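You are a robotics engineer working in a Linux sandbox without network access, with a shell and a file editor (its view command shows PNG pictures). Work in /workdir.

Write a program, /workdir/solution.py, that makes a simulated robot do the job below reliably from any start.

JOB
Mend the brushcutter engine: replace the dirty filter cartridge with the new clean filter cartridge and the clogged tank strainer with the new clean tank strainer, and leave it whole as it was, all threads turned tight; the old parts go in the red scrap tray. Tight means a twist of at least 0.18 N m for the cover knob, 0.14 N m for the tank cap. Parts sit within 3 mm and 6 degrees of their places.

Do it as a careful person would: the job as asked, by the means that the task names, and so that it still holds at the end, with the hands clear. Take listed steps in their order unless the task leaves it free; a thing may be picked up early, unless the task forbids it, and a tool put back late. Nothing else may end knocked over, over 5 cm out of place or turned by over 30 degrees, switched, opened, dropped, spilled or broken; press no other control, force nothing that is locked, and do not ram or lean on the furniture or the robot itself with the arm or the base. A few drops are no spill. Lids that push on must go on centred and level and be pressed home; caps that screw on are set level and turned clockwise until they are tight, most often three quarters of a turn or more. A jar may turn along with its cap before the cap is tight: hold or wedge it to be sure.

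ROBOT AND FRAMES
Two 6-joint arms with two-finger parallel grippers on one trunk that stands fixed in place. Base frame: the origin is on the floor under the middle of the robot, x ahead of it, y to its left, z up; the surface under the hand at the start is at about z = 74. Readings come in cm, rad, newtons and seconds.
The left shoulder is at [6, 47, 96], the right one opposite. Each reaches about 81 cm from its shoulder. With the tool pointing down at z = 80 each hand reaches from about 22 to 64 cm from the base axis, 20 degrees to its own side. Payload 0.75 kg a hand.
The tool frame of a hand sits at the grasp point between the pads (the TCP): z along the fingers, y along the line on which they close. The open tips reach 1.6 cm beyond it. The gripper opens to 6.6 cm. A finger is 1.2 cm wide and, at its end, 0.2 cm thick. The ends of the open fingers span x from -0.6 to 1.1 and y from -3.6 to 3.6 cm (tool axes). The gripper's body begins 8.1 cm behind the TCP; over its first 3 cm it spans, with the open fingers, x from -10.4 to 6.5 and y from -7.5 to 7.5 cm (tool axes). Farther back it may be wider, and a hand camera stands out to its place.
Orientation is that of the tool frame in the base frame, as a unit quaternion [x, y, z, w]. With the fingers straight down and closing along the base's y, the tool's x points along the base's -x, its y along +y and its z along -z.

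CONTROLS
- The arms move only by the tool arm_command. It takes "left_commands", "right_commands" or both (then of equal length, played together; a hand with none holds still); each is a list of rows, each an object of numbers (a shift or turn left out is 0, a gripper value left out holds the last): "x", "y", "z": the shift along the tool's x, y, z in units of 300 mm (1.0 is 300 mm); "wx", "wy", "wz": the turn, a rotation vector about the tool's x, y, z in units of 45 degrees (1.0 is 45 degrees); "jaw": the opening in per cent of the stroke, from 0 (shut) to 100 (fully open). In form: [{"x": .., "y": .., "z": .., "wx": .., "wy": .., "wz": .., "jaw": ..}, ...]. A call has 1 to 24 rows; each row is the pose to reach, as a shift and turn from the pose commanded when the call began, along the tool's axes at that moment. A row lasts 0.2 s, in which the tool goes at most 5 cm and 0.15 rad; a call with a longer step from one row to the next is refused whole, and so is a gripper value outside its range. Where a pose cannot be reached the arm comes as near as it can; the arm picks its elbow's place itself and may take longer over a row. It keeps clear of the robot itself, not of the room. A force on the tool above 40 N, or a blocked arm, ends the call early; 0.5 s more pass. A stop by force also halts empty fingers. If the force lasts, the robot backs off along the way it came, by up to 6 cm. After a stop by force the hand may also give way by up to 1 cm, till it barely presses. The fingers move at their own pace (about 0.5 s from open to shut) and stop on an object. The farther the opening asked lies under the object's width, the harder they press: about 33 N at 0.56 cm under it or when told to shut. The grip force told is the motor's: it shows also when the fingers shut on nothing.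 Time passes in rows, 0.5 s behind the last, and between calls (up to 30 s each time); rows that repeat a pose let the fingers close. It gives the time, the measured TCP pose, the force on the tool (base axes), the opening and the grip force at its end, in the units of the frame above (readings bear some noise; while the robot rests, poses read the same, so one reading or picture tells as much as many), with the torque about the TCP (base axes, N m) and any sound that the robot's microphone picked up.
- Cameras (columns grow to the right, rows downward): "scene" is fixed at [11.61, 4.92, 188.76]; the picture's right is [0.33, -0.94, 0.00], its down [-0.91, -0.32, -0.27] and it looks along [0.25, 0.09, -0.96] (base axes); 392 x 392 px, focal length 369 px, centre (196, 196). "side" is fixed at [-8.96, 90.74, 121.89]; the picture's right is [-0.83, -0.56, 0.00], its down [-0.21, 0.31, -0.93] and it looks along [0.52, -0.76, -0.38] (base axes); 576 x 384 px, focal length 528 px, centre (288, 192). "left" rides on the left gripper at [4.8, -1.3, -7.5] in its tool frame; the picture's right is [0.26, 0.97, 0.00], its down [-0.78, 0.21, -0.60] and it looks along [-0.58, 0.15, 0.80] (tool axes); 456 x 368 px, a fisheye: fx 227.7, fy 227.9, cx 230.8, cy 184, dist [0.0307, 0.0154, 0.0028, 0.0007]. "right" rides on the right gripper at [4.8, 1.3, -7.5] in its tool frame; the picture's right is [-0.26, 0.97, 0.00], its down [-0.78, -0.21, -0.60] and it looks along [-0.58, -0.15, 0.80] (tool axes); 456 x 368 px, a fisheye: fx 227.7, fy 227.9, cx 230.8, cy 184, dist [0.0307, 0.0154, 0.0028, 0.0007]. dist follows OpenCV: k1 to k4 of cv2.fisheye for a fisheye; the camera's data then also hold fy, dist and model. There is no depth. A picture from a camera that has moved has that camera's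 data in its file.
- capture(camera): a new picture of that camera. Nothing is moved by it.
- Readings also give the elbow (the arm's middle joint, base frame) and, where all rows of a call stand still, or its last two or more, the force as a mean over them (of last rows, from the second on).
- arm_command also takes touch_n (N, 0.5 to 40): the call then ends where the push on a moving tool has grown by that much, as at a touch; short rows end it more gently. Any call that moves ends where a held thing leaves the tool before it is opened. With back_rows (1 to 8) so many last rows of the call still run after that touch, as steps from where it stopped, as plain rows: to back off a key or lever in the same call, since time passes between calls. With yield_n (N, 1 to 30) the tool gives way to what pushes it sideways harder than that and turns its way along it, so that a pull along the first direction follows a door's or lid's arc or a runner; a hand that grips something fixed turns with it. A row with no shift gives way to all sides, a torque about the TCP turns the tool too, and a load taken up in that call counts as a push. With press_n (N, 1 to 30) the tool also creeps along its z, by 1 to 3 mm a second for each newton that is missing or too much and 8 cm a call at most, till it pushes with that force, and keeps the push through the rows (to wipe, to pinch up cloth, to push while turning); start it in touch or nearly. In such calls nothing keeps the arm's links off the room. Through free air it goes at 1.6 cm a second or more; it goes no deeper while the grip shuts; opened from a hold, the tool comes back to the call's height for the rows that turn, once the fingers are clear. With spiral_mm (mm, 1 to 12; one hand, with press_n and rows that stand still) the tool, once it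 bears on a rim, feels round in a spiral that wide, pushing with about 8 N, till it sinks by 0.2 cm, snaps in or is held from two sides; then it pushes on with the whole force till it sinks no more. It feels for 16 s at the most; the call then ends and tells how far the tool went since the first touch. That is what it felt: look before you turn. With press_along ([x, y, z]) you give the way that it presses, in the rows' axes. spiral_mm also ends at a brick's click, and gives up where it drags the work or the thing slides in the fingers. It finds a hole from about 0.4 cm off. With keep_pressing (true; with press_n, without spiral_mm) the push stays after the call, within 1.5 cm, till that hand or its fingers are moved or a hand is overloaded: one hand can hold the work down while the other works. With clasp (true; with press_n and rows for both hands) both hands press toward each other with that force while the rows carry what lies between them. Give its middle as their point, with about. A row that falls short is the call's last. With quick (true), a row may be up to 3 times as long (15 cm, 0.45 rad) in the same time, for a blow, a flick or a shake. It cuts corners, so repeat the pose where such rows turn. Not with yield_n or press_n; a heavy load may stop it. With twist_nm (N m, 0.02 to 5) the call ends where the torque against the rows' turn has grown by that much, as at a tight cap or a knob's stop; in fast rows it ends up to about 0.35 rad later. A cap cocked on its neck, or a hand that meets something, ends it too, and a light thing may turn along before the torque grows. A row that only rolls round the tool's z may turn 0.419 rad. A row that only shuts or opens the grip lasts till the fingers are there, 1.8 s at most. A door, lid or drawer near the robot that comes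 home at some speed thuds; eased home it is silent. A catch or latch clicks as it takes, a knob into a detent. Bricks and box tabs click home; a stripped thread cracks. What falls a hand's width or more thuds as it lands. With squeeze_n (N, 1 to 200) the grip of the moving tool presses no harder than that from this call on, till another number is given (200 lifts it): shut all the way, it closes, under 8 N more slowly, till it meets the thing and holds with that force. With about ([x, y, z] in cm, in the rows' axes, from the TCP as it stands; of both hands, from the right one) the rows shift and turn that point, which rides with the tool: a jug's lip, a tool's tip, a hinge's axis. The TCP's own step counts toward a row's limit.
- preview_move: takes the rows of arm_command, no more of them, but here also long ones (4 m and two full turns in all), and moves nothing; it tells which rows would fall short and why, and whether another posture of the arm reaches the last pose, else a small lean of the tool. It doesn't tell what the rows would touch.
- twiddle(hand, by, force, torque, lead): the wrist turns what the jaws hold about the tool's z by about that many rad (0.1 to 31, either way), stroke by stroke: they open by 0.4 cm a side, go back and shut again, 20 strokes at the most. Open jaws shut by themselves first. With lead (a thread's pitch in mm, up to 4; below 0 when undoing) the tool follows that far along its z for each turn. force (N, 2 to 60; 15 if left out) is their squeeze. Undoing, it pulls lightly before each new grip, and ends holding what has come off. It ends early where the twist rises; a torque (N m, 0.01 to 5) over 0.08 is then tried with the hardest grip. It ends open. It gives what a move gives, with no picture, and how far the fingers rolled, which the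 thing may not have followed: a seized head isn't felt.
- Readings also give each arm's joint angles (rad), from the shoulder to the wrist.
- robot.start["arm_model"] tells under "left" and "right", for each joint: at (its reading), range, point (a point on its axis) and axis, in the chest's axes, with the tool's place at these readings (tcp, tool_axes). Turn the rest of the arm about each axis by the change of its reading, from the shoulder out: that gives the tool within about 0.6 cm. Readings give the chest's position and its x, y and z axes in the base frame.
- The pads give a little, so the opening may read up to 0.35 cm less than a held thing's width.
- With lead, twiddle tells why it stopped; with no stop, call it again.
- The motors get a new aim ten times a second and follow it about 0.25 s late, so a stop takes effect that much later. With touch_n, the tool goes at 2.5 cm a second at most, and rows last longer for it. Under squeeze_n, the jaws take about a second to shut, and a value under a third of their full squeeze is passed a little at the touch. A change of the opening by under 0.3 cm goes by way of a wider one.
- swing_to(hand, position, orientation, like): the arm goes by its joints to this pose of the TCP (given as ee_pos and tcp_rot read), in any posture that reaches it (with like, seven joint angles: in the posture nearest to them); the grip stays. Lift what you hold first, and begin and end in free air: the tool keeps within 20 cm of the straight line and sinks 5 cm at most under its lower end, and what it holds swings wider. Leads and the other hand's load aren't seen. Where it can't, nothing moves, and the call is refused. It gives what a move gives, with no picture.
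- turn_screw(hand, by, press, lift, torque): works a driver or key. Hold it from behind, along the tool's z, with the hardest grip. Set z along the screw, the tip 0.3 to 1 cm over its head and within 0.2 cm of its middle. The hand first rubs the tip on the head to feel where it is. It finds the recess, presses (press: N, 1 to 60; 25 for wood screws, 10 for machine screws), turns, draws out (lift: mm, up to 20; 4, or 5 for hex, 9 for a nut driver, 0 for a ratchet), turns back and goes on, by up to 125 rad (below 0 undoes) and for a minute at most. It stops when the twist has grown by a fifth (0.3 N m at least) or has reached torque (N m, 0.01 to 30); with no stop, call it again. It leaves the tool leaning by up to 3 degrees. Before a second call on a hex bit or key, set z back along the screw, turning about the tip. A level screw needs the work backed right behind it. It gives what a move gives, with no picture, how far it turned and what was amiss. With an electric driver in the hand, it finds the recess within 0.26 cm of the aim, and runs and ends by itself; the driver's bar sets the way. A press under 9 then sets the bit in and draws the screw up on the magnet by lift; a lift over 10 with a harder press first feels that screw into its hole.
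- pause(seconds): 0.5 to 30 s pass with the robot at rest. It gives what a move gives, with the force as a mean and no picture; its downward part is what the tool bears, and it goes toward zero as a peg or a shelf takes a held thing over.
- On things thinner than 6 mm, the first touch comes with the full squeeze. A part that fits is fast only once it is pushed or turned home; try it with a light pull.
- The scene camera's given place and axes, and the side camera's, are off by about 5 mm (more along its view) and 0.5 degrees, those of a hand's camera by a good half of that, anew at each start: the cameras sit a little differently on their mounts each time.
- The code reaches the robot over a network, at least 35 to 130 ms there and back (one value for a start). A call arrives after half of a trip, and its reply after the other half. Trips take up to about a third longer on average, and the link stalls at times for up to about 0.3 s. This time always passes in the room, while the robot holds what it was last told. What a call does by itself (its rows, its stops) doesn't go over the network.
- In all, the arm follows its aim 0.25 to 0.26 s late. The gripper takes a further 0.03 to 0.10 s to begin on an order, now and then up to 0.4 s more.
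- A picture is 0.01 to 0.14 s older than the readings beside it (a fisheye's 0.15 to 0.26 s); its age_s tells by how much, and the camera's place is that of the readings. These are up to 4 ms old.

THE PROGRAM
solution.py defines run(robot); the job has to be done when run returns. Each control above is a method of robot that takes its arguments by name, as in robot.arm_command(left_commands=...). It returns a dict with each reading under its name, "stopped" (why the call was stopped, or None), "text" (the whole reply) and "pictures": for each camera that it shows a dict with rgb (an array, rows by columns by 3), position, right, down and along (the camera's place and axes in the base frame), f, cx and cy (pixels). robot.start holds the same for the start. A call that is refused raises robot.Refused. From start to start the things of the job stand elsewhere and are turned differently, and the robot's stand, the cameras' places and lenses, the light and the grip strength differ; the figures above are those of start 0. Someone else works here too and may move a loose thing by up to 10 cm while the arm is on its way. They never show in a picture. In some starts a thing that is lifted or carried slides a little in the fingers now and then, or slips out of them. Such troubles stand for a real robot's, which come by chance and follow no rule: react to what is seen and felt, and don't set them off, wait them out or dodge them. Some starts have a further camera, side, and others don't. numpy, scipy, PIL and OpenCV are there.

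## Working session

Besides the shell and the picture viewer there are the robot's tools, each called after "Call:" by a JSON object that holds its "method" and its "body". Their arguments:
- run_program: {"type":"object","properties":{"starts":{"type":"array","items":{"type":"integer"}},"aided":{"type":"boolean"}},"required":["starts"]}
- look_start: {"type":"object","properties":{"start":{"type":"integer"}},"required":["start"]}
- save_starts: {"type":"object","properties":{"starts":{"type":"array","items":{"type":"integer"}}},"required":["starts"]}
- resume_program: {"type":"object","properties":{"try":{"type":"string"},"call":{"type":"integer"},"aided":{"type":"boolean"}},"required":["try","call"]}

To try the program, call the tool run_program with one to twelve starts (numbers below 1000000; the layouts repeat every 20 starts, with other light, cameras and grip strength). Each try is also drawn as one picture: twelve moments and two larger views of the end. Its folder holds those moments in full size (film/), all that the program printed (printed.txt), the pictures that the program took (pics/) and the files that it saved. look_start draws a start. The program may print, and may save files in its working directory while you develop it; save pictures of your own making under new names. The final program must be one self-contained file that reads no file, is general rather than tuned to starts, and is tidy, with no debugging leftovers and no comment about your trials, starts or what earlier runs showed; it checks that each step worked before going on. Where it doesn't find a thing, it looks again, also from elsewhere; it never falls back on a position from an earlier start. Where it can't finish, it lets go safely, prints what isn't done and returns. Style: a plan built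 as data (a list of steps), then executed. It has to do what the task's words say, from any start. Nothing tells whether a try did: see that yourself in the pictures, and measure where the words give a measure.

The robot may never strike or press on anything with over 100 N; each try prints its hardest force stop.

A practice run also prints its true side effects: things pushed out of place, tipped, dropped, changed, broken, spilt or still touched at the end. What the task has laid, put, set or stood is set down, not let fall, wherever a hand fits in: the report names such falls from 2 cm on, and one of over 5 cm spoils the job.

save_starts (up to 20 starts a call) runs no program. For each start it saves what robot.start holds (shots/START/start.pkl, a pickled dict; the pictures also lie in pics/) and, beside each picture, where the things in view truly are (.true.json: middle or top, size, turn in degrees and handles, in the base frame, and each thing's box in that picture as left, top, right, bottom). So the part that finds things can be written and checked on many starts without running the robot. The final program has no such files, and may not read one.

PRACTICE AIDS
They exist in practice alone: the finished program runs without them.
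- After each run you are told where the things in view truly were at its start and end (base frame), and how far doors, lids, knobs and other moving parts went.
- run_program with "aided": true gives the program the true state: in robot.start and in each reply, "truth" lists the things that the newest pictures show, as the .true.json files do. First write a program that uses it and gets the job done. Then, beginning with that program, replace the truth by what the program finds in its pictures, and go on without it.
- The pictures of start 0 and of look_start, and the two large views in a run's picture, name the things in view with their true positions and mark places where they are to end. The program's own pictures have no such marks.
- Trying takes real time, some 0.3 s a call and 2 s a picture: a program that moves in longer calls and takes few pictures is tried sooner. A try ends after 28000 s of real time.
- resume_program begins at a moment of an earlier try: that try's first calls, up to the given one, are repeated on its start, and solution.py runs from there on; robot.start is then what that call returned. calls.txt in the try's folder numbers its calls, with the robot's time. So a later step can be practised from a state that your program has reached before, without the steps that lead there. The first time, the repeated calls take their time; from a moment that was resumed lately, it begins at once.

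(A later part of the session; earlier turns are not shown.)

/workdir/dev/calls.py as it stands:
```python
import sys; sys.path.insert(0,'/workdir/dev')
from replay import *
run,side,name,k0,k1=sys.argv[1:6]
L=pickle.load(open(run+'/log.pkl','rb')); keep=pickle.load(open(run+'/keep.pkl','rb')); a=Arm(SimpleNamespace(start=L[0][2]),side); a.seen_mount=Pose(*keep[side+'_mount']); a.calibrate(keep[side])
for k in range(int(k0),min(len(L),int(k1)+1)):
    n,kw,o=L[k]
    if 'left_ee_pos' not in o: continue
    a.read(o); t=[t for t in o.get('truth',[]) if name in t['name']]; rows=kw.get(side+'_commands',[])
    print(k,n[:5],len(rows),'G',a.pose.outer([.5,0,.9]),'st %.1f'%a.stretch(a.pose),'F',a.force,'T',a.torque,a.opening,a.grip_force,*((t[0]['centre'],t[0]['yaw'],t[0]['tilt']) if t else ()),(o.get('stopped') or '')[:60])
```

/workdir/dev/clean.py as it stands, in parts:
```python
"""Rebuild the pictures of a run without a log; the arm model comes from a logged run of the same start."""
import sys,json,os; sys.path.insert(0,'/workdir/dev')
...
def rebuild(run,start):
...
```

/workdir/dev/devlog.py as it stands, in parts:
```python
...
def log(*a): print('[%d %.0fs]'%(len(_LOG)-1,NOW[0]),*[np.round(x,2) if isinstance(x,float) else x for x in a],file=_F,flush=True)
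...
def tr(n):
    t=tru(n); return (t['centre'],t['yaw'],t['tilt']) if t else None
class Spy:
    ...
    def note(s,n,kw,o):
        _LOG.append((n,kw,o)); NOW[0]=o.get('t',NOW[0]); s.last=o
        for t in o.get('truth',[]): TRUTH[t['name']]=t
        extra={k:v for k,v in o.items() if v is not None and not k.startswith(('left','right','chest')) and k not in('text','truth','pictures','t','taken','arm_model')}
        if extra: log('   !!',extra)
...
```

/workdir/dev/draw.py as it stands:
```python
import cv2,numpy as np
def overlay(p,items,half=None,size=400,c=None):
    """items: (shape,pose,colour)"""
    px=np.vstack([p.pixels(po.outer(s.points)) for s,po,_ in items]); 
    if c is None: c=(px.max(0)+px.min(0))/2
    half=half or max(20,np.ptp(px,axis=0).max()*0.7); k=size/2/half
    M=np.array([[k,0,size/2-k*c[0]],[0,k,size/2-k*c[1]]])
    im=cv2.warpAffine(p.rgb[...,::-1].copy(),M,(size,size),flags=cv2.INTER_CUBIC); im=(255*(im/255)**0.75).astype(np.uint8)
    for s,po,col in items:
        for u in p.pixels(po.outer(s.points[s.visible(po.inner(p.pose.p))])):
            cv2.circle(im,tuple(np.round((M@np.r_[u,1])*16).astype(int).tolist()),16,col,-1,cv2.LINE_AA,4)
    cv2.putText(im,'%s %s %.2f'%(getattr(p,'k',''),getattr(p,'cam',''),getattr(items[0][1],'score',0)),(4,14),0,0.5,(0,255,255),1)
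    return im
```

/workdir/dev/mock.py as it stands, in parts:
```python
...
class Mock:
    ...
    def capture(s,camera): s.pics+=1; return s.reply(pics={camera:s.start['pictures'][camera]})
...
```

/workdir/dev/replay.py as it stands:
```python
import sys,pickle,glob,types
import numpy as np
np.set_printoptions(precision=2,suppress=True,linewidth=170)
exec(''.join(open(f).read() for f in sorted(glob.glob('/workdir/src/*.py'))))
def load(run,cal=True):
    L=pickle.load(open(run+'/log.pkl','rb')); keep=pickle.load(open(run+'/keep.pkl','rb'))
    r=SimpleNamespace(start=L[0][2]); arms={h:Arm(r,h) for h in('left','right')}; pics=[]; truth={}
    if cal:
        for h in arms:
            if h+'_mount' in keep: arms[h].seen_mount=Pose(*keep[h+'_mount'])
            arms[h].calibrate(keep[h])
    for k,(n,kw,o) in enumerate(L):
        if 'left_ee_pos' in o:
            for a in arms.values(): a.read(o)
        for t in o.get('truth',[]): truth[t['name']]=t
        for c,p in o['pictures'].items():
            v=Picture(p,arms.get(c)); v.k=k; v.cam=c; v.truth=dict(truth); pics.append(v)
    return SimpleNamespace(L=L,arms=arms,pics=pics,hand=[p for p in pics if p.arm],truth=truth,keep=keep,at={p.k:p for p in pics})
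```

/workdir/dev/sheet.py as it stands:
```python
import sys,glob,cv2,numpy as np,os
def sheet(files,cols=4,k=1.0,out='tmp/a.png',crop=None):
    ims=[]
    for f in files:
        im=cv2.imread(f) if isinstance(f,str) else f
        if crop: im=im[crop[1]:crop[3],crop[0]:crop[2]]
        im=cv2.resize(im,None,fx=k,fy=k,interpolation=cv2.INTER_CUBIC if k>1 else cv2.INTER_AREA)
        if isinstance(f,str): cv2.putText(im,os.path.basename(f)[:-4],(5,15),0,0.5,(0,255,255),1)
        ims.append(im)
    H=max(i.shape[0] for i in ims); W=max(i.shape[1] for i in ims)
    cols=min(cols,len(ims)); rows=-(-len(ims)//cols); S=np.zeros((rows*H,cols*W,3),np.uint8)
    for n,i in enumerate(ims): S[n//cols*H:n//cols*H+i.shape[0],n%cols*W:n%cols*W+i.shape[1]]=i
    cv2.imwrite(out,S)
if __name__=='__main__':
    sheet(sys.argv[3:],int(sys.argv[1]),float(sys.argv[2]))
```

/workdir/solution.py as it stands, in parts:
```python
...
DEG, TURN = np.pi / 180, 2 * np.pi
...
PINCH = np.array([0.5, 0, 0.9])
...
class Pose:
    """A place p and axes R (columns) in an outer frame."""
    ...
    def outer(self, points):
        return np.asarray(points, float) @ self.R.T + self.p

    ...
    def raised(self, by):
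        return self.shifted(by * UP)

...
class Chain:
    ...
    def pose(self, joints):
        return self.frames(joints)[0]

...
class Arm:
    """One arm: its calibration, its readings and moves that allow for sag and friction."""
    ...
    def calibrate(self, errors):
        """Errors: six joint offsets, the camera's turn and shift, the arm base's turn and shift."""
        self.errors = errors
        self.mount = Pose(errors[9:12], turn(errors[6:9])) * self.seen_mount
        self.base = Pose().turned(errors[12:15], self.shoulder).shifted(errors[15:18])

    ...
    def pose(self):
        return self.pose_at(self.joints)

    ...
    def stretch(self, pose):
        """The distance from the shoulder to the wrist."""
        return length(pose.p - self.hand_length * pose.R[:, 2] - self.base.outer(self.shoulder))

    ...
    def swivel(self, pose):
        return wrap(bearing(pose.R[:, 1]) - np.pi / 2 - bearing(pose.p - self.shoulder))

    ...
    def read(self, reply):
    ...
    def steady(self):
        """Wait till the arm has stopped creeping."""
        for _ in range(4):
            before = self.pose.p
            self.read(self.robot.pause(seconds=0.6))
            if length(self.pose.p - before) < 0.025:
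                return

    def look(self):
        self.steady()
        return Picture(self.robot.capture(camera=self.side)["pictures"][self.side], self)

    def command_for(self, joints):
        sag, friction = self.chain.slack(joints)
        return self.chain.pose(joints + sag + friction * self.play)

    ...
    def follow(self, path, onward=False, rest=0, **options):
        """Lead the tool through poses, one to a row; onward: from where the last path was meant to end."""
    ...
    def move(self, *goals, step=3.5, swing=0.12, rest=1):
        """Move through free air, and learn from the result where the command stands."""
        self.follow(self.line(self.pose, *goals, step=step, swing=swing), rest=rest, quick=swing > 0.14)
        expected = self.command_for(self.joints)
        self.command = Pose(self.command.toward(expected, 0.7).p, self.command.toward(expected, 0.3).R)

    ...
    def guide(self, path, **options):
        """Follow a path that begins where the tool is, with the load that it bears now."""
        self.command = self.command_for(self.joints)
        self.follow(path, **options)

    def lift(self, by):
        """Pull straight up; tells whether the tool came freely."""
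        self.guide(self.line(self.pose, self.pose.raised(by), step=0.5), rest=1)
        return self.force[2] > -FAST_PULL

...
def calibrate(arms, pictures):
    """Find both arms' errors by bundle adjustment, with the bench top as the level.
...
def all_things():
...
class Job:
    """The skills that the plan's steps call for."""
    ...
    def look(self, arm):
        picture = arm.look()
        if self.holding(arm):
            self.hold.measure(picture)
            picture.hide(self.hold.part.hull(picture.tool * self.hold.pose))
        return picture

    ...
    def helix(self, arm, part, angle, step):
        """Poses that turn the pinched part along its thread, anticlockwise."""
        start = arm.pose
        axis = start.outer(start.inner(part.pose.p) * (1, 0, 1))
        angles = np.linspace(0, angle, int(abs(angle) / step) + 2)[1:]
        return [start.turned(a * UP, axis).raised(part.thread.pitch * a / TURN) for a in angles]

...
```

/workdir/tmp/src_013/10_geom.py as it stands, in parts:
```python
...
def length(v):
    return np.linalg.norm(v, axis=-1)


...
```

View /workdir/tmp/a.png

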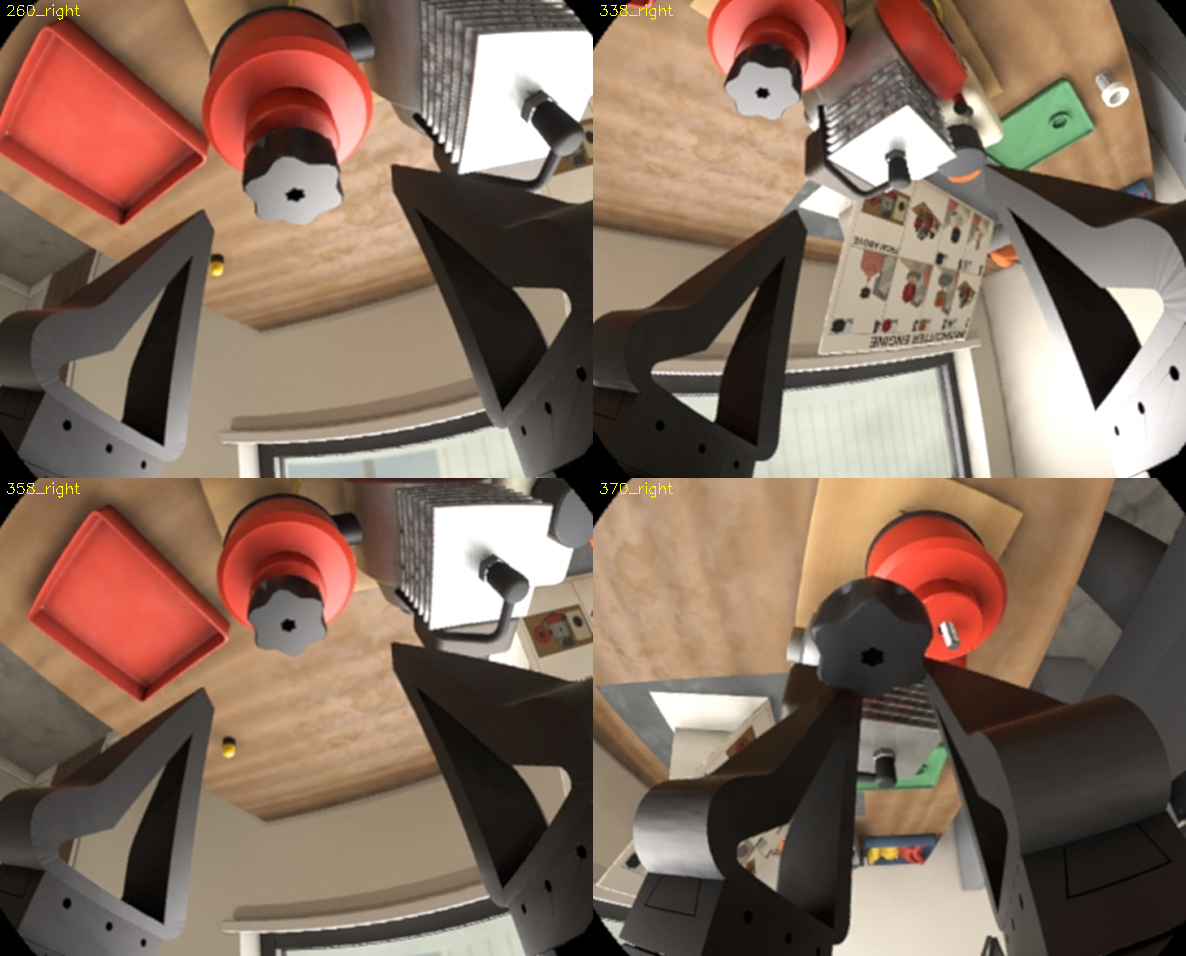

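```bash
cd /workdir; python - <<'E'
import glob,os
C=[l.split() for l in open('runs/013_start173/calls.txt')]; caps=[int(c[0]) for c in C if c[3]=='capture']
P=sorted(int(os.path.basename(f).split('_')[0]) for f in glob.glob('runs/013_start173/pics/*.png')); P=[p for p in P if p]
print(len(caps),len(P)); d=dict(zip(P,caps)); print([(k,d[k]) for k in (240,250,260,277,358,370)])
for a,b in((d[240],d[277]),(d[358],d[383])): print(' '.join('%s:%s%s'%(c[0],c[1],c[3][0]) for c in C[a-1:b]))
E
grep -B6 -A3 -m1 "!!.*held thing" runs/011_start127/dev.txt | cut -c1-150; k=$(grep -m1 "!!.*held thing" runs/011_start127/dev.txt | sed 's/^\[\([0-9]*\).*/\1/'); python dev/calls.py runs/011_start127 right "cover knob" $((k-12)) $((k+2));
```

```text
228 228
[(240, 207), (250, 216), (260, 225), (277, 241), (358, 317), (370, 329)]
207:349.3c 208:350.8a 209:352.0a 210:353.3a 211:355.1a 212:359.2a 213:360.3a 214:362.9a 215:364.1p 216:364.2c 217:365.7a 218:366.9a 219:368.2a 220:370.0a 221:374.0a 222:375.1a 223:377.7a 224:378.9p 225:379.0c 226:380.7a 227:382.0a 228:383.2a 229:385.0a 230:389.1a 231:390.0a 232:390.8a 233:391.6a 234:392.9a 235:393.7a 236:395.1a 237:399.0a 238:400.7a 239:401.9p 240:403.1p 241:403.2c
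317:524.0c 318:525.9a 319:527.1a 320:528.4a 321:530.2a 322:534.3a 323:535.5a 324:536.7a 325:537.9p 326:539.1p 327:540.4p 328:541.6p 329:541.7c 330:542.5a 331:543.3a 332:544.2a 333:545.4a 334:546.2a 335:547.4a 336:551.3a 337:553.6a 338:554.8p 339:556.0p 340:557.2p 341:557.3c
[56 70s]   at tank neck on the engine [33.71 23.09 83.7 ] err [ 0.23  0.16 -0.2 ]
[56 70s]   at scrap tray on the bench [ 41.77 -17.54  77.05] err [ 0.17 -0.04  0.05]
[56 70s]  leg cover knob left lean 0 sw -0+-140 -> 0+-0 on the bench [37.  65.  75.8]
[59 106s]   saw cover knob [33.65  2.54 91.22] err [ 0.05  0.14 -0.18] score 0.68 tilt 0
[62 110s]   approach [33.18  2.7  91.52] off [-0.   -0.02  0.04] deg [ 0.1 -0.1  0. ] F [ 0.6 -1.7  1.8]
[63 112s]   pinch 3.33 22.6 top in tool [ 0.84  0.05 -0.12] F [-2.6  5.2 -0.6]
[65 120s]    !! {'stopped': 'stopped in row 11 (left hand): the held thing left the tool; the commanded pose is now the measured one', 'stopped in row
[65 120s]    xx follow Failed stopped in row 11 (left hand): the held thing left the tool; the commanded pose is now the
[65 120s]    xx stroke Failed stopped in row 11 (left hand): the held thing left the tool; the commanded pose is now the
[65 120s] RECOVER
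53 arm_c 13 G [ 27.39 -47.55 105.36] st 37.1 F [3.1 0.  1.2] T [ 0.01 -0.14 -0.01] 6.6 0.0 [33.6, 2.4, 90.5] -94.0 0 
54 pause 0 G [ 27.36 -47.6  105.34] st 37.0 F [2.8 0.7 0.4] T [ 0.05 -0.11 -0.03] 6.6 0.1 [33.6, 2.4, 90.5] -94.0 0 
55 pause 0 G [ 27.35 -47.6  105.34] st 37.0 F [ 3.  -0.5  1. ] T [ 0.02 -0.05 -0.01] 6.6 0.1 [33.6, 2.4, 90.5] -94.0 0 
57 arm_c 0 G [ 27.15 -47.66 105.32] st 36.9 F [0.5 0.5 1.1] T [ 0.02 -0.04 -0.04] 6.6 0.0 [33.6, 2.4, 90.5] -94.0 0 
58 pause 0 G [ 27.15 -47.66 105.32] st 36.9 F [ 1.   0.6 -0.1] T [-0.02  0.01 -0.04] 6.6 0.1 [33.6, 2.4, 90.5] -94.0 0 
60 arm_c 0 G [ 27.15 -47.67 105.32] st 36.9 F [ 0.5 -0.2  0.4] T [ 0.04 -0.03 -0.03] 6.6 0.1 [33.6, 2.4, 90.5] -94.0 0 
61 arm_c 0 G [ 27.15 -47.67 105.32] st 36.9 F [0.5 0.  0.1] T [ 0.01  0.04 -0.04] 6.6 0.1 [33.6, 2.4, 90.5] -94.0 0 
62 arm_c 0 G [ 27.15 -47.67 105.32] st 36.9 F [0.9 0.2 0.1] T [0.   0.02 0.01] 6.6 0.2 [33.6, 2.4, 90.5] -94.0 0 
63 arm_c 0 G [ 27.14 -47.68 105.33] st 36.9 F [-0.2  0.  -1. ] T [ 0.02 -0.01  0.01] 6.6 0.0 [33.6, 2.4, 90.5] -94.0 0 
64 arm_c 0 G [ 27.14 -47.68 105.33] st 36.9 F [ 0.6 -0.2  0. ] T [ 0.03  0.02 -0.01] 6.6 0.1 [32.5, 2.6, 90.5] 29.0 0 
65 arm_c 0 G [ 27.14 -47.69 105.32] st 36.9 F [0.6 0.7 0.6] T [-0.03  0.03  0.01] 6.6 0.1 [32.5, 2.6, 90.5] 53.0 0 stopped in row 11 (left hand): the held thing left the tool;
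66 arm_c 0 G [ 27.13 -47.69 105.32] st 36.9 F [ 0.  -1.2 -0.1] T [-0.02  0.04  0.  ] 6.6 0.1 [32.5, 2.6, 90.5] 54.0 0 
67 arm_c 0 G [ 27.13 -47.68 105.31] st 36.9 F [ 0.8 -0.5 -0.3] T [ 0.05  0.07 -0.01] 6.6 0.0 [32.5, 2.6, 90.5] 54.0 0 
```

```bash
cd /workdir; python dev/calls.py runs/011_start127 left "cover knob" 58 67; cat > tmp/t4.py <<'E'
import sys,re; sys.path.insert(0,'/workdir/dev')
from replay import *
rows=[]
for run in sorted(glob.glob('runs/010_*')+glob.glob('runs/011_*')+glob.glob('runs/014_*')):
    L=pickle.load(open(run+'/log.pkl','rb')); last=None
    for k,(n,kw,o) in enumerate(L):
        for t in o.get('truth',[]):
            if 'brushcutter' in t['name']:
                c=np.r_[t['centre'][:2],t['yaw']]
                if last is not None and length((c-last)*(1,1,.1))>.35: print(run[5:],k,n,[(a[0],len(b)) for a,b in kw.items() if 'comm' in a],c-last)
                last=c
E
python tmp/t4.py
```

```text
58 pause 0 G [33.81  2.62 95.05] st 55.9 F [-3.1  6.3 -0.9] T [-0.08 -0.08  0.04] 6.6 0.2 [33.6, 2.4, 90.5] -94.0 0 
60 arm_c 6 G [33.61  2.55 91.67] st 54.8 F [ 0.  -0.6  1.4] T [0.08 0.07 0.02] 6.6 0.0 [33.6, 2.4, 90.5] -94.0 0 
61 arm_c 3 G [33.64  2.51 91.03] st 54.7 F [-0.1  0.3  2.1] T [0.09 0.04 0.  ] 6.6 0.0 [33.6, 2.4, 90.5] -94.0 0 
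62 arm_c 3 G [33.65  2.53 90.66] st 54.5 F [ 0.6 -1.7  1.8] T [0.06 0.02 0.  ] 6.6 0.1 [33.6, 2.4, 90.5] -94.0 0 
63 arm_c 1 G [33.33  2.71 90.2 ] st 54.4 F [-2.6  5.2 -0.6] T [-0.06 -0.1  -0.14] 3.33 22.6 [33.6, 2.4, 90.5] -94.0 0 
64 arm_c 19 G [33.49  1.36 90.43] st 55.5 F [ 1.  -6.9 -2.9] T [ 0.13 -0.05 -0.02] 2.27 23.1 [32.5, 2.6, 90.5] 29.0 0 
65 arm_c 19 G [35.    3.   90.54] st 54.9 F [1.4 1.1 0.7] T [0.17 0.09 0.02] 0.0 14.5 [32.5, 2.6, 90.5] 53.0 0 stopped in row 11 (left hand): the held thing left the tool;
66 arm_c 1 G [34.9   2.82 90.55] st 54.9 F [ 2.2 -3.1  0.7] T [0.08 0.1  0.  ] 6.59 0.1 [32.5, 2.6, 90.5] 54.0 0 
67 arm_c 1 G [34.89  2.82 90.54] st 54.9 F [ 2.1 -4.   0. ] T [0.08 0.08 0.03] 6.59 0.1 [32.5, 2.6, 90.5] 54.0 0 
010_start105 62 arm_command [('l', 11)] [-0.7  0.  -2. ]
011_start127 64 arm_command [('l', 19)] [-0.6  0.2 -3. ]
```

```bash
cd /workdir; cat > tmp/t1.py <<'E'
import sys; sys.path.insert(0,'dev')
from clean import *
st=pickle.load(open('runs/014_start173/log.pkl','rb'))[0][2]
j,pics=rebuild('runs/013_start173',st); a=j.arms[1]
d=dict(model=st['arm_model'],pic={k:v for k,v in st['pictures']['right'].items() if k!='rgb'},errors=a.errors.tolist(),mount=(a.seen_mount.p.tolist(),a.seen_mount.R.tolist()))
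open('tmp/lit.py','w').write('\nD='+repr(d)+'\n')
E
python tmp/t1.py; cat > dev/e9.py <<'E'
def main(robot):
    robot.start['arm_model']=D['model']; robot.start['pictures']['right']=dict(D['pic'],rgb=np.zeros((368,456,3)))
    a=Arm(robot,'right'); a.seen_mount=Pose(*D['mount']); a.calibrate(np.array(D['errors']))
    def show(n): print(n,'G',a.pose.outer(PINCH),'sw %.0f lean %.0f st %.1f cst %.1f'%(a.swivel(a.pose)/DEG,180-a.pose.tilt/DEG,a.stretch(a.pose),a.stretch(a.command)),'F',a.force,a.opening,tr('cover knob'),a.joints)
    show('start'); knob=all_things()[0]; knob.pose=Pose([44.22,-5.08,92.0]); a.play=np.zeros(6)
    path=Job.helix(None,a,knob,120*DEG,.13); a.command=a.command_for(a.joints); a.meant=a.joints
    a.guide(path); show('stroke'); print(a.lift(.8)); show('lift')
    a.move(a.pose.raised(1.3),step=.8); show('move'); a.steady(); show('steady'); a.look(); show('look')
E
cat tmp/src_013/*.py dev/devlog.py tmp/lit.py dev/e9.py > solution.py
```

```text
(no output)
```

Call:
{"method": "resume_program", "body": {"try": "013_start173", "call": 321, "aided": true}}

```text
start 173: the program crashed; ended at 530 s after 0 calls; force stops 0; side effects: engine knob is still touched; picture: runs/015_start173/film.png
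truly, at the start (base frame, cm): brushcutter engine middle [47.0, 6.1, 83.1], turned -101.0 degrees; clean filter cartridge middle [54.1, 28.4, 75.7], turned 169.0 degrees; clean tank strainer middle [29.4, 31.5, 76.1], turned 92.0 degrees; filter cover middle [45.1, -3.7, 86.5], turned -101.0 degrees; cover knob middle [45.1, -3.7, 90.5], turned -101.0 degrees; tank cap middle [47.5, 16.7, 84.1], turned -101.0 degrees; engine scrap top [43.2, -23.5, 74.4], turned -84.0 degrees; red scrap tray middle [43.2, -23.5, 75.5], turned -84.0 degrees; service parts tray middle [42.5, 34.0, 74.6], turned -90.0 degrees
truly, at the end (base frame, cm): brushcutter engine middle [46.2, 5.0, 83.1], turned -104.0 degrees; clean filter cartridge middle [54.1, 28.4, 75.7], turned 169.0 degrees; clean tank strainer middle [29.4, 31.5, 76.1], turned 92.0 degrees; filter cover middle [44.0, -4.7, 86.5], turned -103.0 degrees; cover knob middle [43.9, -4.7, 91.1], turned -77.0 degrees; tank cap middle [47.2, 15.6, 84.1], turned -104.0 degrees; engine scrap top [43.2, -23.5, 74.4], turned -84.0 degrees; red scrap tray middle [43.2, -23.5, 75.5], turned -84.0 degrees; fuel primer middle [68.5, -27.8, 75.5], turned -8.0 degrees; service parts tray middle [42.5, 34.0, 74.6], turned -90.0 degrees
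-0.02]), 'down': array([ 0.78, -0.19,  0.59]), 'along': array([ 0.57, -0.16, -0.81]), 'f': 227.7, 'cx': 230.8, 'cy': 184.0, 'fy': 227.9, 'dist': array([0.03, 0.02, 0.  , 0.  ]), 'model': 'fisheye', 'age_s': 0.248}, 'errors': [-0.008735823080758275, -0.0017514645768940862, 0.003363696845906768, 0.009803390181816432, 0.009186476016511295, 0.028024064646018056, 0.001824117342608658, 0.0007307120582103951, 5.4588969352824205e-05, -0.03974402122765344, 0.01626514181016674, 0.009715516383151846, -0.00020413131005670205, -0.0008433293838796782, -0.003882588035892566, 0.052031165264555514, -0.1080986723570161, 0.19453454771620704], 'mount': ([4.992839911514991, 1.2718725615230326, -7.187846734544278], [[-0.25553460589669474, -0.7796014201898134, -0.5717724117402374], [0.9667943819715715, -0.208054919175183, -0.1483973503645409], [-0.0032692778146137156, -0.5907070138783144, 0.8068795049928685]])}
                                                                                                                                                                                                                                                                                                                                                                                                                                                                                                                                                                                                                                                                                                                                                                                                                                                                                                                                                                                                                                                                                                                                                                                                                                                                                                                                                                                                                                                                                                                                                          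                    ^^^^^
NameError: name 'array' is not defined. Did you forget to import 'array'?
```

```bash
cd /workdir; sed -i "s/open('tmp\/lit.py','w').write.*/open('tmp\/lit.py','w').write('\\\\nD='+json.dumps(d,default=lambda a:a.tolist())+'\\\\n')/" tmp/t1.py; python tmp/t1.py; cat tmp/src_013/*.py dev/devlog.py tmp/lit.py dev/e9.py > solution.py; (cd tmp; python ../solution.py && echo ok)
```

```text
Traceback (most recent call last):
  File "/workdir/tmp/../solution.py", line 1492, in <module>
    D={"model": {"left": {"at": [0.87842, 0.13177, 0.0, 1.46817, -0.0007, 1.55753, 0.87598], "range": [[-3.05433, 3.05433], [-1.81514, 1.22173], [0.0, 0.0], [0.03491, 3.10669], [-3.05433, 3.05433], [-1.8326, 2.19911], [-3.05433, 3.05433]], "point": [[6.0, 47.0, -4.8], [6.0, 47.0, 0.0], [6.0, 47.0, 0.0], [12.28, 39.42, 28.96], [25.04, 24.03, 28.38], [31.43, 16.34, 28.08], [31.33, 16.47, 17.61]], "axis": [[0.0, 0.0, -1.0], [0.7698, 0.6383, 0.0], [0.0, 0.0, 0.0], [0.7698, 0.6383, 0.0], [-0.638, 0.7695, 0.0291], [0.7698, 0.6383, 0.0008], [0.0095, -0.0127, 0.9999]], "slides": [false, false, false, false, false, false, false], "tcp": [31.24, 16.59, 8.11], "tool_axes": [[-1.0, 0.0016, 0.0087], [0.0018, 0.9999, 0.0127], [-0.0087, 0.0127, -0.9999]]}, "right": {"at": [0.94946, 0.5058, 0.0, 0.91281, 0.00105, 1.74027, 0.9451], "range": [[-3.05433, 3.05433], [-1.81514, 1.22173], [0.0, 0.0], [0.03491, 3.10669], [-3.05433, 3.05433], [-1.8326, 2.19911], [-3.05433, 3.05433]], "point": [[6.0, -47.0, -4.81], [6.0, -47.0, 0.0], [6.0, -47.0, 0.0], [17.49, -30.95, 23.36], [29.0, -14.87, 26.39], [34.75, -6.84, 27.91], [34.64, -6.98, 17.44]], "axis": [[0.0, 0.0, 1.0], [-0.8131, 0.5821, 0.0], [0.0, 0.0, 0.0], [-0.8131, 0.5821, 0.0], [0.5754, 0.8037, 0.1517], [-0.8132, 0.582, 0.001], [-0.0108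, -0.0134, -0.9999]], "slides": [false, false, false, false, false, false, false], "tcp": [34.54, -7.1, 7.94], "tool_axes": [[-0.9999, -0.0036, 0.0101], [-0.0038, 0.9999, -0.0134], [-0.01, -0.0134, -0.9999]]}}, "pic": {"position": [29.92, -5.74, 111.33], "right": [0.251, 0.9678, -0.0166], "down": [0.7832, -0.193, 0.591], "along": [0.5688, -0.1614, -0.8065], "f": 227.7, "cx": 230.8, "cy": 184.0, "fy": 227.9, "dist": [0.0307, 0.0154, 0.0028, 0.0007], "model": "fisheye", "age_s": 0.248}, "errors": [-0.008735823080758275, -0.0017514645768940862, 0.003363696845906768, 0.009803390181816432, 0.009186476016511295, 0.028024064646018056, 0.001824117342608658, 0.0007307120582103951, 5.4588969352824205e-05, -0.03974402122765344, 0.01626514181016674, 0.009715516383151846, -0.00020413131005670205, -0.0008433293838796782, -0.003882588035892566, 0.052031165264555514, -0.1080986723570161, 0.19453454771620704], "mount": [[4.992839911514991, 1.2718725615230326, -7.187846734544278], [[-0.25553460589669474, -0.7796014201898134, -0.5717724117402374], [0.9667943819715715, -0.208054919175183, -0.1483973503645409], [-0.0032692778146137156, -0.5907070138783144, 0.8068795049928685]]]}
                                                                                                                                                                                                                                                                                                                                                                                                                                                                                                                                                                                                   ^^^^^
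NameError: name 'false' is not defined. Did you mean: 'False'?
```

Call:
{"method": "resume_program", "body": {"try": "013_start173", "call": 321, "aided": true}}

```text
start 173: the program crashed; ended at 530 s after 0 calls; force stops 0; side effects: engine knob is still touched; picture: runs/016_start173/film.png
truly, at the start (base frame, cm): brushcutter engine middle [47.0, 6.1, 83.1], turned -101.0 degrees; clean filter cartridge middle [54.1, 28.4, 75.7], turned 169.0 degrees; clean tank strainer middle [29.4, 31.5, 76.1], turned 92.0 degrees; filter cover middle [45.1, -3.7, 86.5], turned -101.0 degrees; cover knob middle [45.1, -3.7, 90.5], turned -101.0 degrees; tank cap middle [47.5, 16.7, 84.1], turned -101.0 degrees; engine scrap top [43.2, -23.5, 74.4], turned -84.0 degrees; red scrap tray middle [43.2, -23.5, 75.5], turned -84.0 degrees; service parts tray middle [42.5, 34.0, 74.6], turned -90.0 degrees
truly, at the end (base frame, cm): brushcutter engine middle [46.2, 5.0, 83.1], turned -104.0 degrees; clean filter cartridge middle [54.1, 28.4, 75.7], turned 169.0 degrees; clean tank strainer middle [29.4, 31.5, 76.1], turned 92.0 degrees; filter cover middle [44.0, -4.7, 86.5], turned -103.0 degrees; cover knob middle [43.9, -4.7, 91.1], turned -77.0 degrees; tank cap middle [47.2, 15.6, 84.1], turned -104.0 degrees; engine scrap top [43.2, -23.5, 74.4], turned -84.0 degrees; red scrap tray middle [43.2, -23.5, 75.5], turned -84.0 degrees; fuel primer middle [68.5, -27.8, 75.5], turned -8.0 degrees; service parts tray middle [42.5, 34.0, 74.6], turned -90.0 degrees; steel parts dish middle [0.0, 80.8, 92.1], turned 90.0 degrees
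, false, false], "tcp": [31.24, 16.59, 8.11], "tool_axes": [[-1.0, 0.0016, 0.0087], [0.0018, 0.9999, 0.0127], [-0.0087, 0.0127, -0.9999]]}, "right": {"at": [0.94946, 0.5058, 0.0, 0.91281, 0.00105, 1.74027, 0.9451], "range": [[-3.05433, 3.05433], [-1.81514, 1.22173], [0.0, 0.0], [0.03491, 3.10669], [-3.05433, 3.05433], [-1.8326, 2.19911], [-3.05433, 3.05433]], "point": [[6.0, -47.0, -4.81], [6.0, -47.0, 0.0], [6.0, -47.0, 0.0], [17.49, -30.95, 23.36], [29.0, -14.87, 26.39], [34.75, -6.84, 27.91], [34.64, -6.98, 17.44]], "axis": [[0.0, 0.0, 1.0], [-0.8131, 0.5821, 0.0], [0.0, 0.0, 0.0], [-0.8131, 0.5821, 0.0], [0.5754, 0.8037, 0.1517], [-0.8132, 0.582, 0.001], [-0.0108, -0.0134, -0.9999]], "slides": [false, false, false, false, false, false, false], "tcp": [34.54, -7.1, 7.94], "tool_axes": [[-0.9999, -0.0036, 0.0101], [-0.0038, 0.9999, -0.0134], [-0.01, -0.0134, -0.9999]]}}, "pic": {"position": [29.92, -5.74, 111.33], "right": [0.251, 0.9678, -0.0166], "down": [0.7832, -0.193, 0.591], "along": [0.5688, -0.1614, -0.8065], "f": 227.7, "cx": 230.8, "cy": 184.0, "fy": 227.9, "dist": [0.0307, 0.0154, 0.0028, 0.0007], "model": "fisheye", "age_s": 0.248}, "errors": [-0.008735823080758275, -0.0017514645768940862, 0.003363696845906768, 0.009803390181816432, 0.009186476016511295, 0.028024064646018056, 0.001824117342608658, 0.0007307120582103951, 5.4588969352824205e-05, -0.03974402122765344, 0.01626514181016674, 0.009715516383151846, -0.00020413131005670205, -0.0008433293838796782, -0.003882588035892566, 0.052031165264555514, -0.1080986723570161, 0.19453454771620704], "mount": [[4.992839911514991, 1.2718725615230326, -7.187846734544278], [[-0.25553460589669474, -0.7796014201898134, -0.5717724117402374], [0.9667943819715715, -0.208054919175183, -0.1483973503645409], [-0.0032692778146137156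, -0.5907070138783144, 0.8068795049928685]]]}
                                                                                                                                                                                                                                                                                                                                                                                                                                                                                                                                                                                                   ^^^^^
NameError: name 'false' is not defined. Did you mean: 'False'?
```

```bash
cd /workdir; sed -i 's/false/False/g' tmp/lit.py; cat tmp/src_013/*.py dev/devlog.py tmp/lit.py dev/e9.py > solution.py; (cd tmp; python ../solution.py 2>&1 | cut -c1-200 && echo ok)
```

```text
ok
```

Call:
{"method": "resume_program", "body": {"try": "013_start173", "call": 321, "aided": true}}

```text
start 173: the program crashed; ended at 535 s after 1 calls; force stops 0; side effects: engine knob is still touched; picture: runs/017_start173/film.png
truly, at the start (base frame, cm): brushcutter engine middle [47.0, 6.1, 83.1], turned -101.0 degrees; clean filter cartridge middle [54.1, 28.4, 75.7], turned 169.0 degrees; clean tank strainer middle [29.4, 31.5, 76.1], turned 92.0 degrees; filter cover middle [45.1, -3.7, 86.5], turned -101.0 degrees; cover knob middle [45.1, -3.7, 90.5], turned -101.0 degrees; tank cap middle [47.5, 16.7, 84.1], turned -101.0 degrees; engine scrap top [43.2, -23.5, 74.4], turned -84.0 degrees; red scrap tray middle [43.2, -23.5, 75.5], turned -84.0 degrees; service parts tray middle [42.5, 34.0, 74.6], turned -90.0 degrees
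truly, at the end (base frame, cm): brushcutter engine middle [45.5, 4.0, 83.1], turned -105.0 degrees; clean filter cartridge middle [54.1, 28.4, 75.7], turned 169.0 degrees; clean tank strainer middle [29.4, 31.5, 76.1], turned 92.0 degrees; filter cover middle [42.9, -5.6, 86.5], turned -105.0 degrees; cover knob middle [42.9, -5.6, 91.1], turned -69.0 degrees; tank cap middle [46.9, 14.5, 84.1], turned -105.0 degrees; engine scrap top [43.2, -23.5, 74.4], turned -84.0 degrees; red scrap tray middle [43.2, -23.5, 75.5], turned -84.0 degrees; fuel primer middle [68.5, -27.8, 75.5], turned -8.0 degrees; service parts tray middle [42.5, 34.0, 74.6], turned -90.0 degrees; steel parts dish middle [0.0, 80.8, 92.1], turned 90.0 degrees
start G [44.18 -5.18 91.28] sw -60 lean 15 st 56.6 cst 56.7 F [-0.9 -1.5 -4.7] 3.08 ([43.9, -4.7, 91.1], -77.0, 0) [ 0.92  0.74  0.93 -0.25  1.36  1.13]
Traceback (most recent call last):
  File "solution.py", line 1489, in run
    try: (globals().get('main') or _run)(Spy(robot))
         ~~~~~~~~~~~~~~~~~~~~~~~~~~~~~~~^^^^^^^^^^^^
  File "solution.py", line 1499, in main
    a.guide(path); show('stroke'); print(a.lift(.8)); show('lift')
    ~~~~~~~^^^^^^
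  File "solution.py", line 424, in guide
    self.follow(path, **options)
    ~~~~~~~~~~~^^^^^^^^^^^^^^^^^
  File "solution.py", line 389, in follow
    self.send(list(chunk), **options)
    ~~~~~~~~~^^^^^^^^^^^^^^^^^^^^^^^^
  File "solution.py", line 373, in send
    raise (Resisted if "torque" in reply["stopped"] else Failed)(reply["stopped"])
<run_path>.Failed: stopped in row 17 (right hand): the held thing left the tool; the commanded pose is now the measured one
```

```bash
cd /workdir; python - <<'E'
s=open('dev/e9.py').read(); s=s[:s.index("    a.guide(path)")]+"""    for k,p in enumerate(path):
        try: a.follow([p],onward=True)
        except Failed as e: print(e); break
        show(k); print('     want',p.outer(PINCH),'T',a.torque)
        if k%3==0: robot.capture(camera='right')
"""
open('dev/e9.py','w').write(s.replace(",a.joints)\n    show",")\n    show"))
E
cat tmp/src_013/*.py dev/devlog.py tmp/lit.py dev/e9.py > solution.py; (cd tmp; python ../solution.py 2>&1 | cut -c1-200)
```

```text
(no output)
```

Call:
{"method": "resume_program", "body": {"try": "013_start173", "call": 321, "aided": true}}

```text
start 173: the program ran to its end; ended at 545 s after 23 calls; force stops 0; side effects: engine knob is still touched; picture: runs/018_start173/film.png
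truly, at the start (base frame, cm): brushcutter engine middle [47.0, 6.1, 83.1], turned -101.0 degrees; clean filter cartridge middle [54.1, 28.4, 75.7], turned 169.0 degrees; clean tank strainer middle [29.4, 31.5, 76.1], turned 92.0 degrees; filter cover middle [45.1, -3.7, 86.5], turned -101.0 degrees; cover knob middle [45.1, -3.7, 90.5], turned -101.0 degrees; tank cap middle [47.5, 16.7, 84.1], turned -101.0 degrees; engine scrap top [43.2, -23.5, 74.4], turned -84.0 degrees; red scrap tray middle [43.2, -23.5, 75.5], turned -84.0 degrees; service parts tray middle [42.5, 34.0, 74.6], turned -90.0 degrees
truly, at the end (base frame, cm): brushcutter engine middle [46.2, 5.0, 83.1], turned -104.0 degrees; clean filter cartridge middle [54.1, 28.4, 75.7], turned 169.0 degrees; clean tank strainer middle [29.4, 31.5, 76.1], turned 92.0 degrees; filter cover middle [44.0, -4.7, 86.5], turned -103.0 degrees; cover knob middle [43.9, -4.8, 91.5], turned 43.0 degrees; tank cap middle [47.2, 15.6, 84.1], turned -104.0 degrees; engine scrap top [43.2, -23.5, 74.4], turned -84.0 degrees; red scrap tray middle [43.2, -23.5, 75.5], turned -84.0 degrees; fuel primer middle [68.5, -27.8, 75.5], turned -8.0 degrees; service parts tray middle [42.5, 34.0, 74.6], turned -90.0 degrees; steel parts dish middle [0.0, 80.8, 92.1], turned 90.0 degrees
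43.9, -4.8, 91.3], -64.0, 0)
     want [44.18 -5.18 91.28] T [-0.09  0.03 -0.04]
2 G [44.17 -5.22 91.5 ] sw -39 lean 15 st 55.2 cst 55.2 F [ 5.8  8.1 -0.3] 3.08 ([43.9, -4.8, 91.3], -56.0, 0)
     want [44.18 -5.19 91.28] T [-0.05 -0.02 -0.01]
3 G [44.17 -5.18 91.51] sw -32 lean 15 st 54.8 cst 54.8 F [6.5 8.6 0.5] 3.08 ([43.9, -4.8, 91.3], -49.0, 0)
     want [44.18 -5.19 91.28] T [-0.07  0.06  0.01]
4 G [44.16 -5.16 91.53] sw -25 lean 15 st 54.6 cst 54.5 F [6.2 7.7 0.2] 3.08 ([43.9, -4.8, 91.3], -42.0, 0)
     want [44.18 -5.19 91.29] T [-0.1   0.02 -0.05]
5 G [44.14 -5.13 91.54] sw -18 lean 15 st 54.3 cst 54.3 F [6.2 7.  0. ] 3.08 ([43.9, -4.8, 91.3], -35.0, 0)
     want [44.18 -5.2  91.29] T [-0.09  0.06 -0.02]
6 G [44.15 -5.14 91.54] sw -11 lean 15 st 54.2 cst 54.1 F [ 6.8  8.1 -0.3] 3.08 ([43.9, -4.8, 91.3], -28.0, 0)
     want [44.18 -5.2  91.29] T [-0.09  0.01 -0.03]
7 G [44.16 -5.14 91.54] sw -4 lean 15 st 54.2 cst 54.1 F [ 4.   4.6 -0.7] 3.08 ([43.9, -4.8, 91.3], -21.0, 0)
     want [44.18 -5.2  91.29] T [ 0.01 -0.03  0.  ]
8 G [44.15 -5.13 91.52] sw 3 lean 15 st 54.0 cst 54.1 F [6.  6.6 0. ] 3.08 ([43.9, -4.8, 91.3], -14.0, 1)
     want [44.18 -5.2  91.29] T [-0.09  0.09  0.01]
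9 G [44.12 -5.14 91.68] sw 10 lean 15 st 54.1 cst 54.3 F [-4.  -4.2 -0.2] 3.08 ([43.9, -4.8, 91.5], -7.0, 1)
     want [44.19 -5.2  91.3 ] T [ 0.1  -0.1   0.06]
10 G [44.11 -5.13 91.65] sw 17 lean 15 st 54.2 cst 54.5 F [-3.2 -3.3 -0.5] 3.08 ([43.9, -4.8, 91.5], 0.0, 1)
     want [44.19 -5.2  91.3 ] T [ 0.06 -0.11  0.02]
11 G [44.11 -5.13 91.67] sw 25 lean 15 st 54.5 cst 54.7 F [-3.1 -2.7 -1.2] 3.08 ([43.9, -4.8, 91.5], 7.0, 1)
     want [44.19 -5.2  91.3 ] T [ 0.06 -0.1   0.01]
12 G [44.08 -5.14 91.68] sw 31 lean 15 st 54.8 cst 55.0 F [-4.9 -5.2 -2.2] 3.08 ([43.9, -4.8, 91.5], 14.0, 0)
     want [44.19 -5.21 91.3 ] T [ 0.08 -0.1   0.01]
13 G [44.08 -5.15 91.68] sw 38 lean 15 st 55.0 cst 55.3 F [-2.4 -3.5 -1.9] 3.08 ([43.9, -4.8, 91.5], 21.0, 1)
     want [44.2  -5.21 91.3 ] T [ 0.09 -0.13 -0.03]
14 G [44.1  -5.14 91.67] sw 45 lean 15 st 55.6 cst 55.7 F [-5.6 -4.7 -0.9] 3.08 ([43.9, -4.8, 91.5], 28.0, 0)
     want [44.2  -5.21 91.31] T [ 0.09 -0.09 -0.05]
15 G [44.08 -5.15 91.7 ] sw 52 lean 15 st 55.9 cst 56.2 F [-5.6 -4.1 -0.5] 3.08 ([43.9, -4.8, 91.5], 35.0, 1)
     want [44.2  -5.2  91.31] T [ 0.1  -0.13 -0.02]
16 G [44.06 -5.14 91.71] sw 60 lean 15 st 56.3 cst 56.7 F [-5.3 -4.  -1.8] 3.08 ([43.9, -4.8, 91.5], 43.0, 1)
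     want [44.21 -5.2  91.31] T [ 0.09 -0.1  -0.03]
```

```bash
cd /workdir; python - <<'E'
s=open('dev/e9.py').read(); s=s[:s.index("    for k,p in")]+"""    for p in (path[:4],path[4:8],path[8:12],path[12:]):
        try: a.follow(p,onward=True)
        except Failed as e: print(e); show('x'); break
        show(len(p))
    robot.capture(camera='right')
"""
open('dev/e9.py','w').write(s)
import pickle,numpy as np
L=pickle.load(open('runs/017_start173/log.pkl','rb'))
print(L[1][2]['text'][:900]); print(np.array([list(r.values()) for r in L[1][1]['right_commands']]).round(3)[[0,1,2,8,16]])
E
cat tmp/src_013/*.py dev/devlog.py tmp/lit.py dev/e9.py > solution.py; (cd tmp; python ../solution.py 2>&1 | cut -c1-200); ls runs/017_start173/film
```

```text
t: 534.9
left_ee_pos: [24.54, 50.75, 106.98]
left_tcp_rot: [-0.1, 0.995, 0.014, -0.026]
left_contact_force: [0.6, -0.7, 0.5]
left_torque: [0.0, 0.01, -0.01]
left_grip_width: 6.59
left_finger_force: 0.0
left_joint angles: [-0.168, -0.531, 0.0, 2.033, -0.031, 1.688, 0.03]
left_elbow: [-3.8, 45.45, 125.05]
right_ee_pos: [41.91, -2.89, 92.54]
right_tcp_rot: [0.818, -0.559, -0.106, -0.081]
right_contact_force: [0.0, 0.8, -0.6]
right_torque: [0.01, -0.14, 0.0]
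right_grip_width: 0.02
right_finger_force: 18.7
right_joint angles: [0.805, 0.726, 0.0, 0.935, 0.241, 1.361, -1.175]
right_elbow: [22.82, -29.51, 114.58]
right joints allow a turn about the tool's z of: [4.189, -1.745]
chest position: [-0.01, -0.0, 96.0]
chest axes: [[1.0, 0.0, 0.0001], [0.0, 1.0, 0.0], [-0.0001, 0.0, 1.0]]
stopped in row 17 (right hand): the held thing left the tool; the commanded pose is now the measured one
[[-5.000e-03 -1.000e-03 -1.800e-02 -5.200e-02 -4.000e-03 -1.500e-01]
 [-5.000e-03 -0.000e+00 -1.800e-02 -9.200e-02 -6.000e-03 -3.020e-01]
 [-4.000e-03  1.000e-03 -1.800e-02 -1.320e-01 -9.000e-03 -4.530e-01]
 [-2.000e-03  4.000e-03 -1.800e-02 -3.650e-01 -2.400e-02 -1.361e+00]
 [ 1.500e-02  7.000e-03  1.800e-02 -6.810e-01 -6.000e-03 -2.573e+00]]
00_528s.png
01_528s.png
02_528s.png
03_528s.png
04_528s.png
05_528s.png
06_535s.png
07_535s.png
08_535s.png
09_535s.png
10_535s.png
11_535s.png
```

Call:
{"method": "resume_program", "body": {"try": "013_start173", "call": 321, "aided": true}}

```text
start 173: the program ran to its end; ended at 536 s after 5 calls; force stops 0; side effects: engine knob is still touched; picture: runs/019_start173/film.png
truly, at the start (base frame, cm): brushcutter engine middle [47.0, 6.1, 83.1], turned -101.0 degrees; clean filter cartridge middle [54.1, 28.4, 75.7], turned 169.0 degrees; clean tank strainer middle [29.4, 31.5, 76.1], turned 92.0 degrees; filter cover middle [45.1, -3.7, 86.5], turned -101.0 degrees; cover knob middle [45.1, -3.7, 90.5], turned -101.0 degrees; tank cap middle [47.5, 16.7, 84.1], turned -101.0 degrees; engine scrap top [43.2, -23.5, 74.4], turned -84.0 degrees; red scrap tray middle [43.2, -23.5, 75.5], turned -84.0 degrees; service parts tray middle [42.5, 34.0, 74.6], turned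 -90.0 degrees
truly, at the end (base frame, cm): brushcutter engine middle [46.2, 5.0, 83.1], turned -104.0 degrees; clean filter cartridge middle [54.1, 28.4, 75.7], turned 169.0 degrees; clean tank strainer middle [29.4, 31.5, 76.1], turned 92.0 degrees; filter cover middle [44.0, -4.7, 86.5], turned -103.0 degrees; cover knob middle [43.9, -4.8, 91.7], turned 26.0 degrees; tank cap middle [47.2, 15.6, 84.1], turned -104.0 degrees; engine scrap top [43.2, -23.5, 74.4], turned -84.0 degrees; red scrap tray middle [43.2, -23.5, 75.5], turned -84.0 degrees; fuel primer middle [68.5, -27.8, 75.5], turned -8.0 degrees; service parts tray middle [42.5, 34.0, 74.6], turned -90.0 degrees; steel parts dish middle [0.0, 80.8, 92.1], turned 90.0 degrees
start G [44.18 -5.18 91.28] sw -60 lean 15 st 56.6 cst 56.7 F [-0.9 -1.5 -4.7] 3.08 ([43.9, -4.7, 91.1], -77.0, 0)
4 G [44.57 -5.11 91.27] sw -35 lean 15 st 54.9 cst 54.8 F [12.2 14.6 -0.7] 3.21 ([43.9, -4.7, 91.1], -69.0, 0)
4 G [44.42 -4.92 91.6 ] sw -4 lean 16 st 54.0 cst 54.1 F [13.2 14.5 -2.6] 3.21 ([43.8, -4.8, 91.4], -39.0, 2)
4 G [44.21 -4.81 91.79] sw 24 lean 16 st 54.5 cst 54.7 F [ 0.   0.8 -2.4] 3.21 ([43.8, -4.8, 91.6], -10.0, 3)
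5 G [43.97 -4.79 91.87] sw 60 lean 15 st 56.5 cst 56.7 F [-3.1 -0.4 -1.6] 3.21 ([43.9, -4.8, 91.7], 25.0, 3)
```

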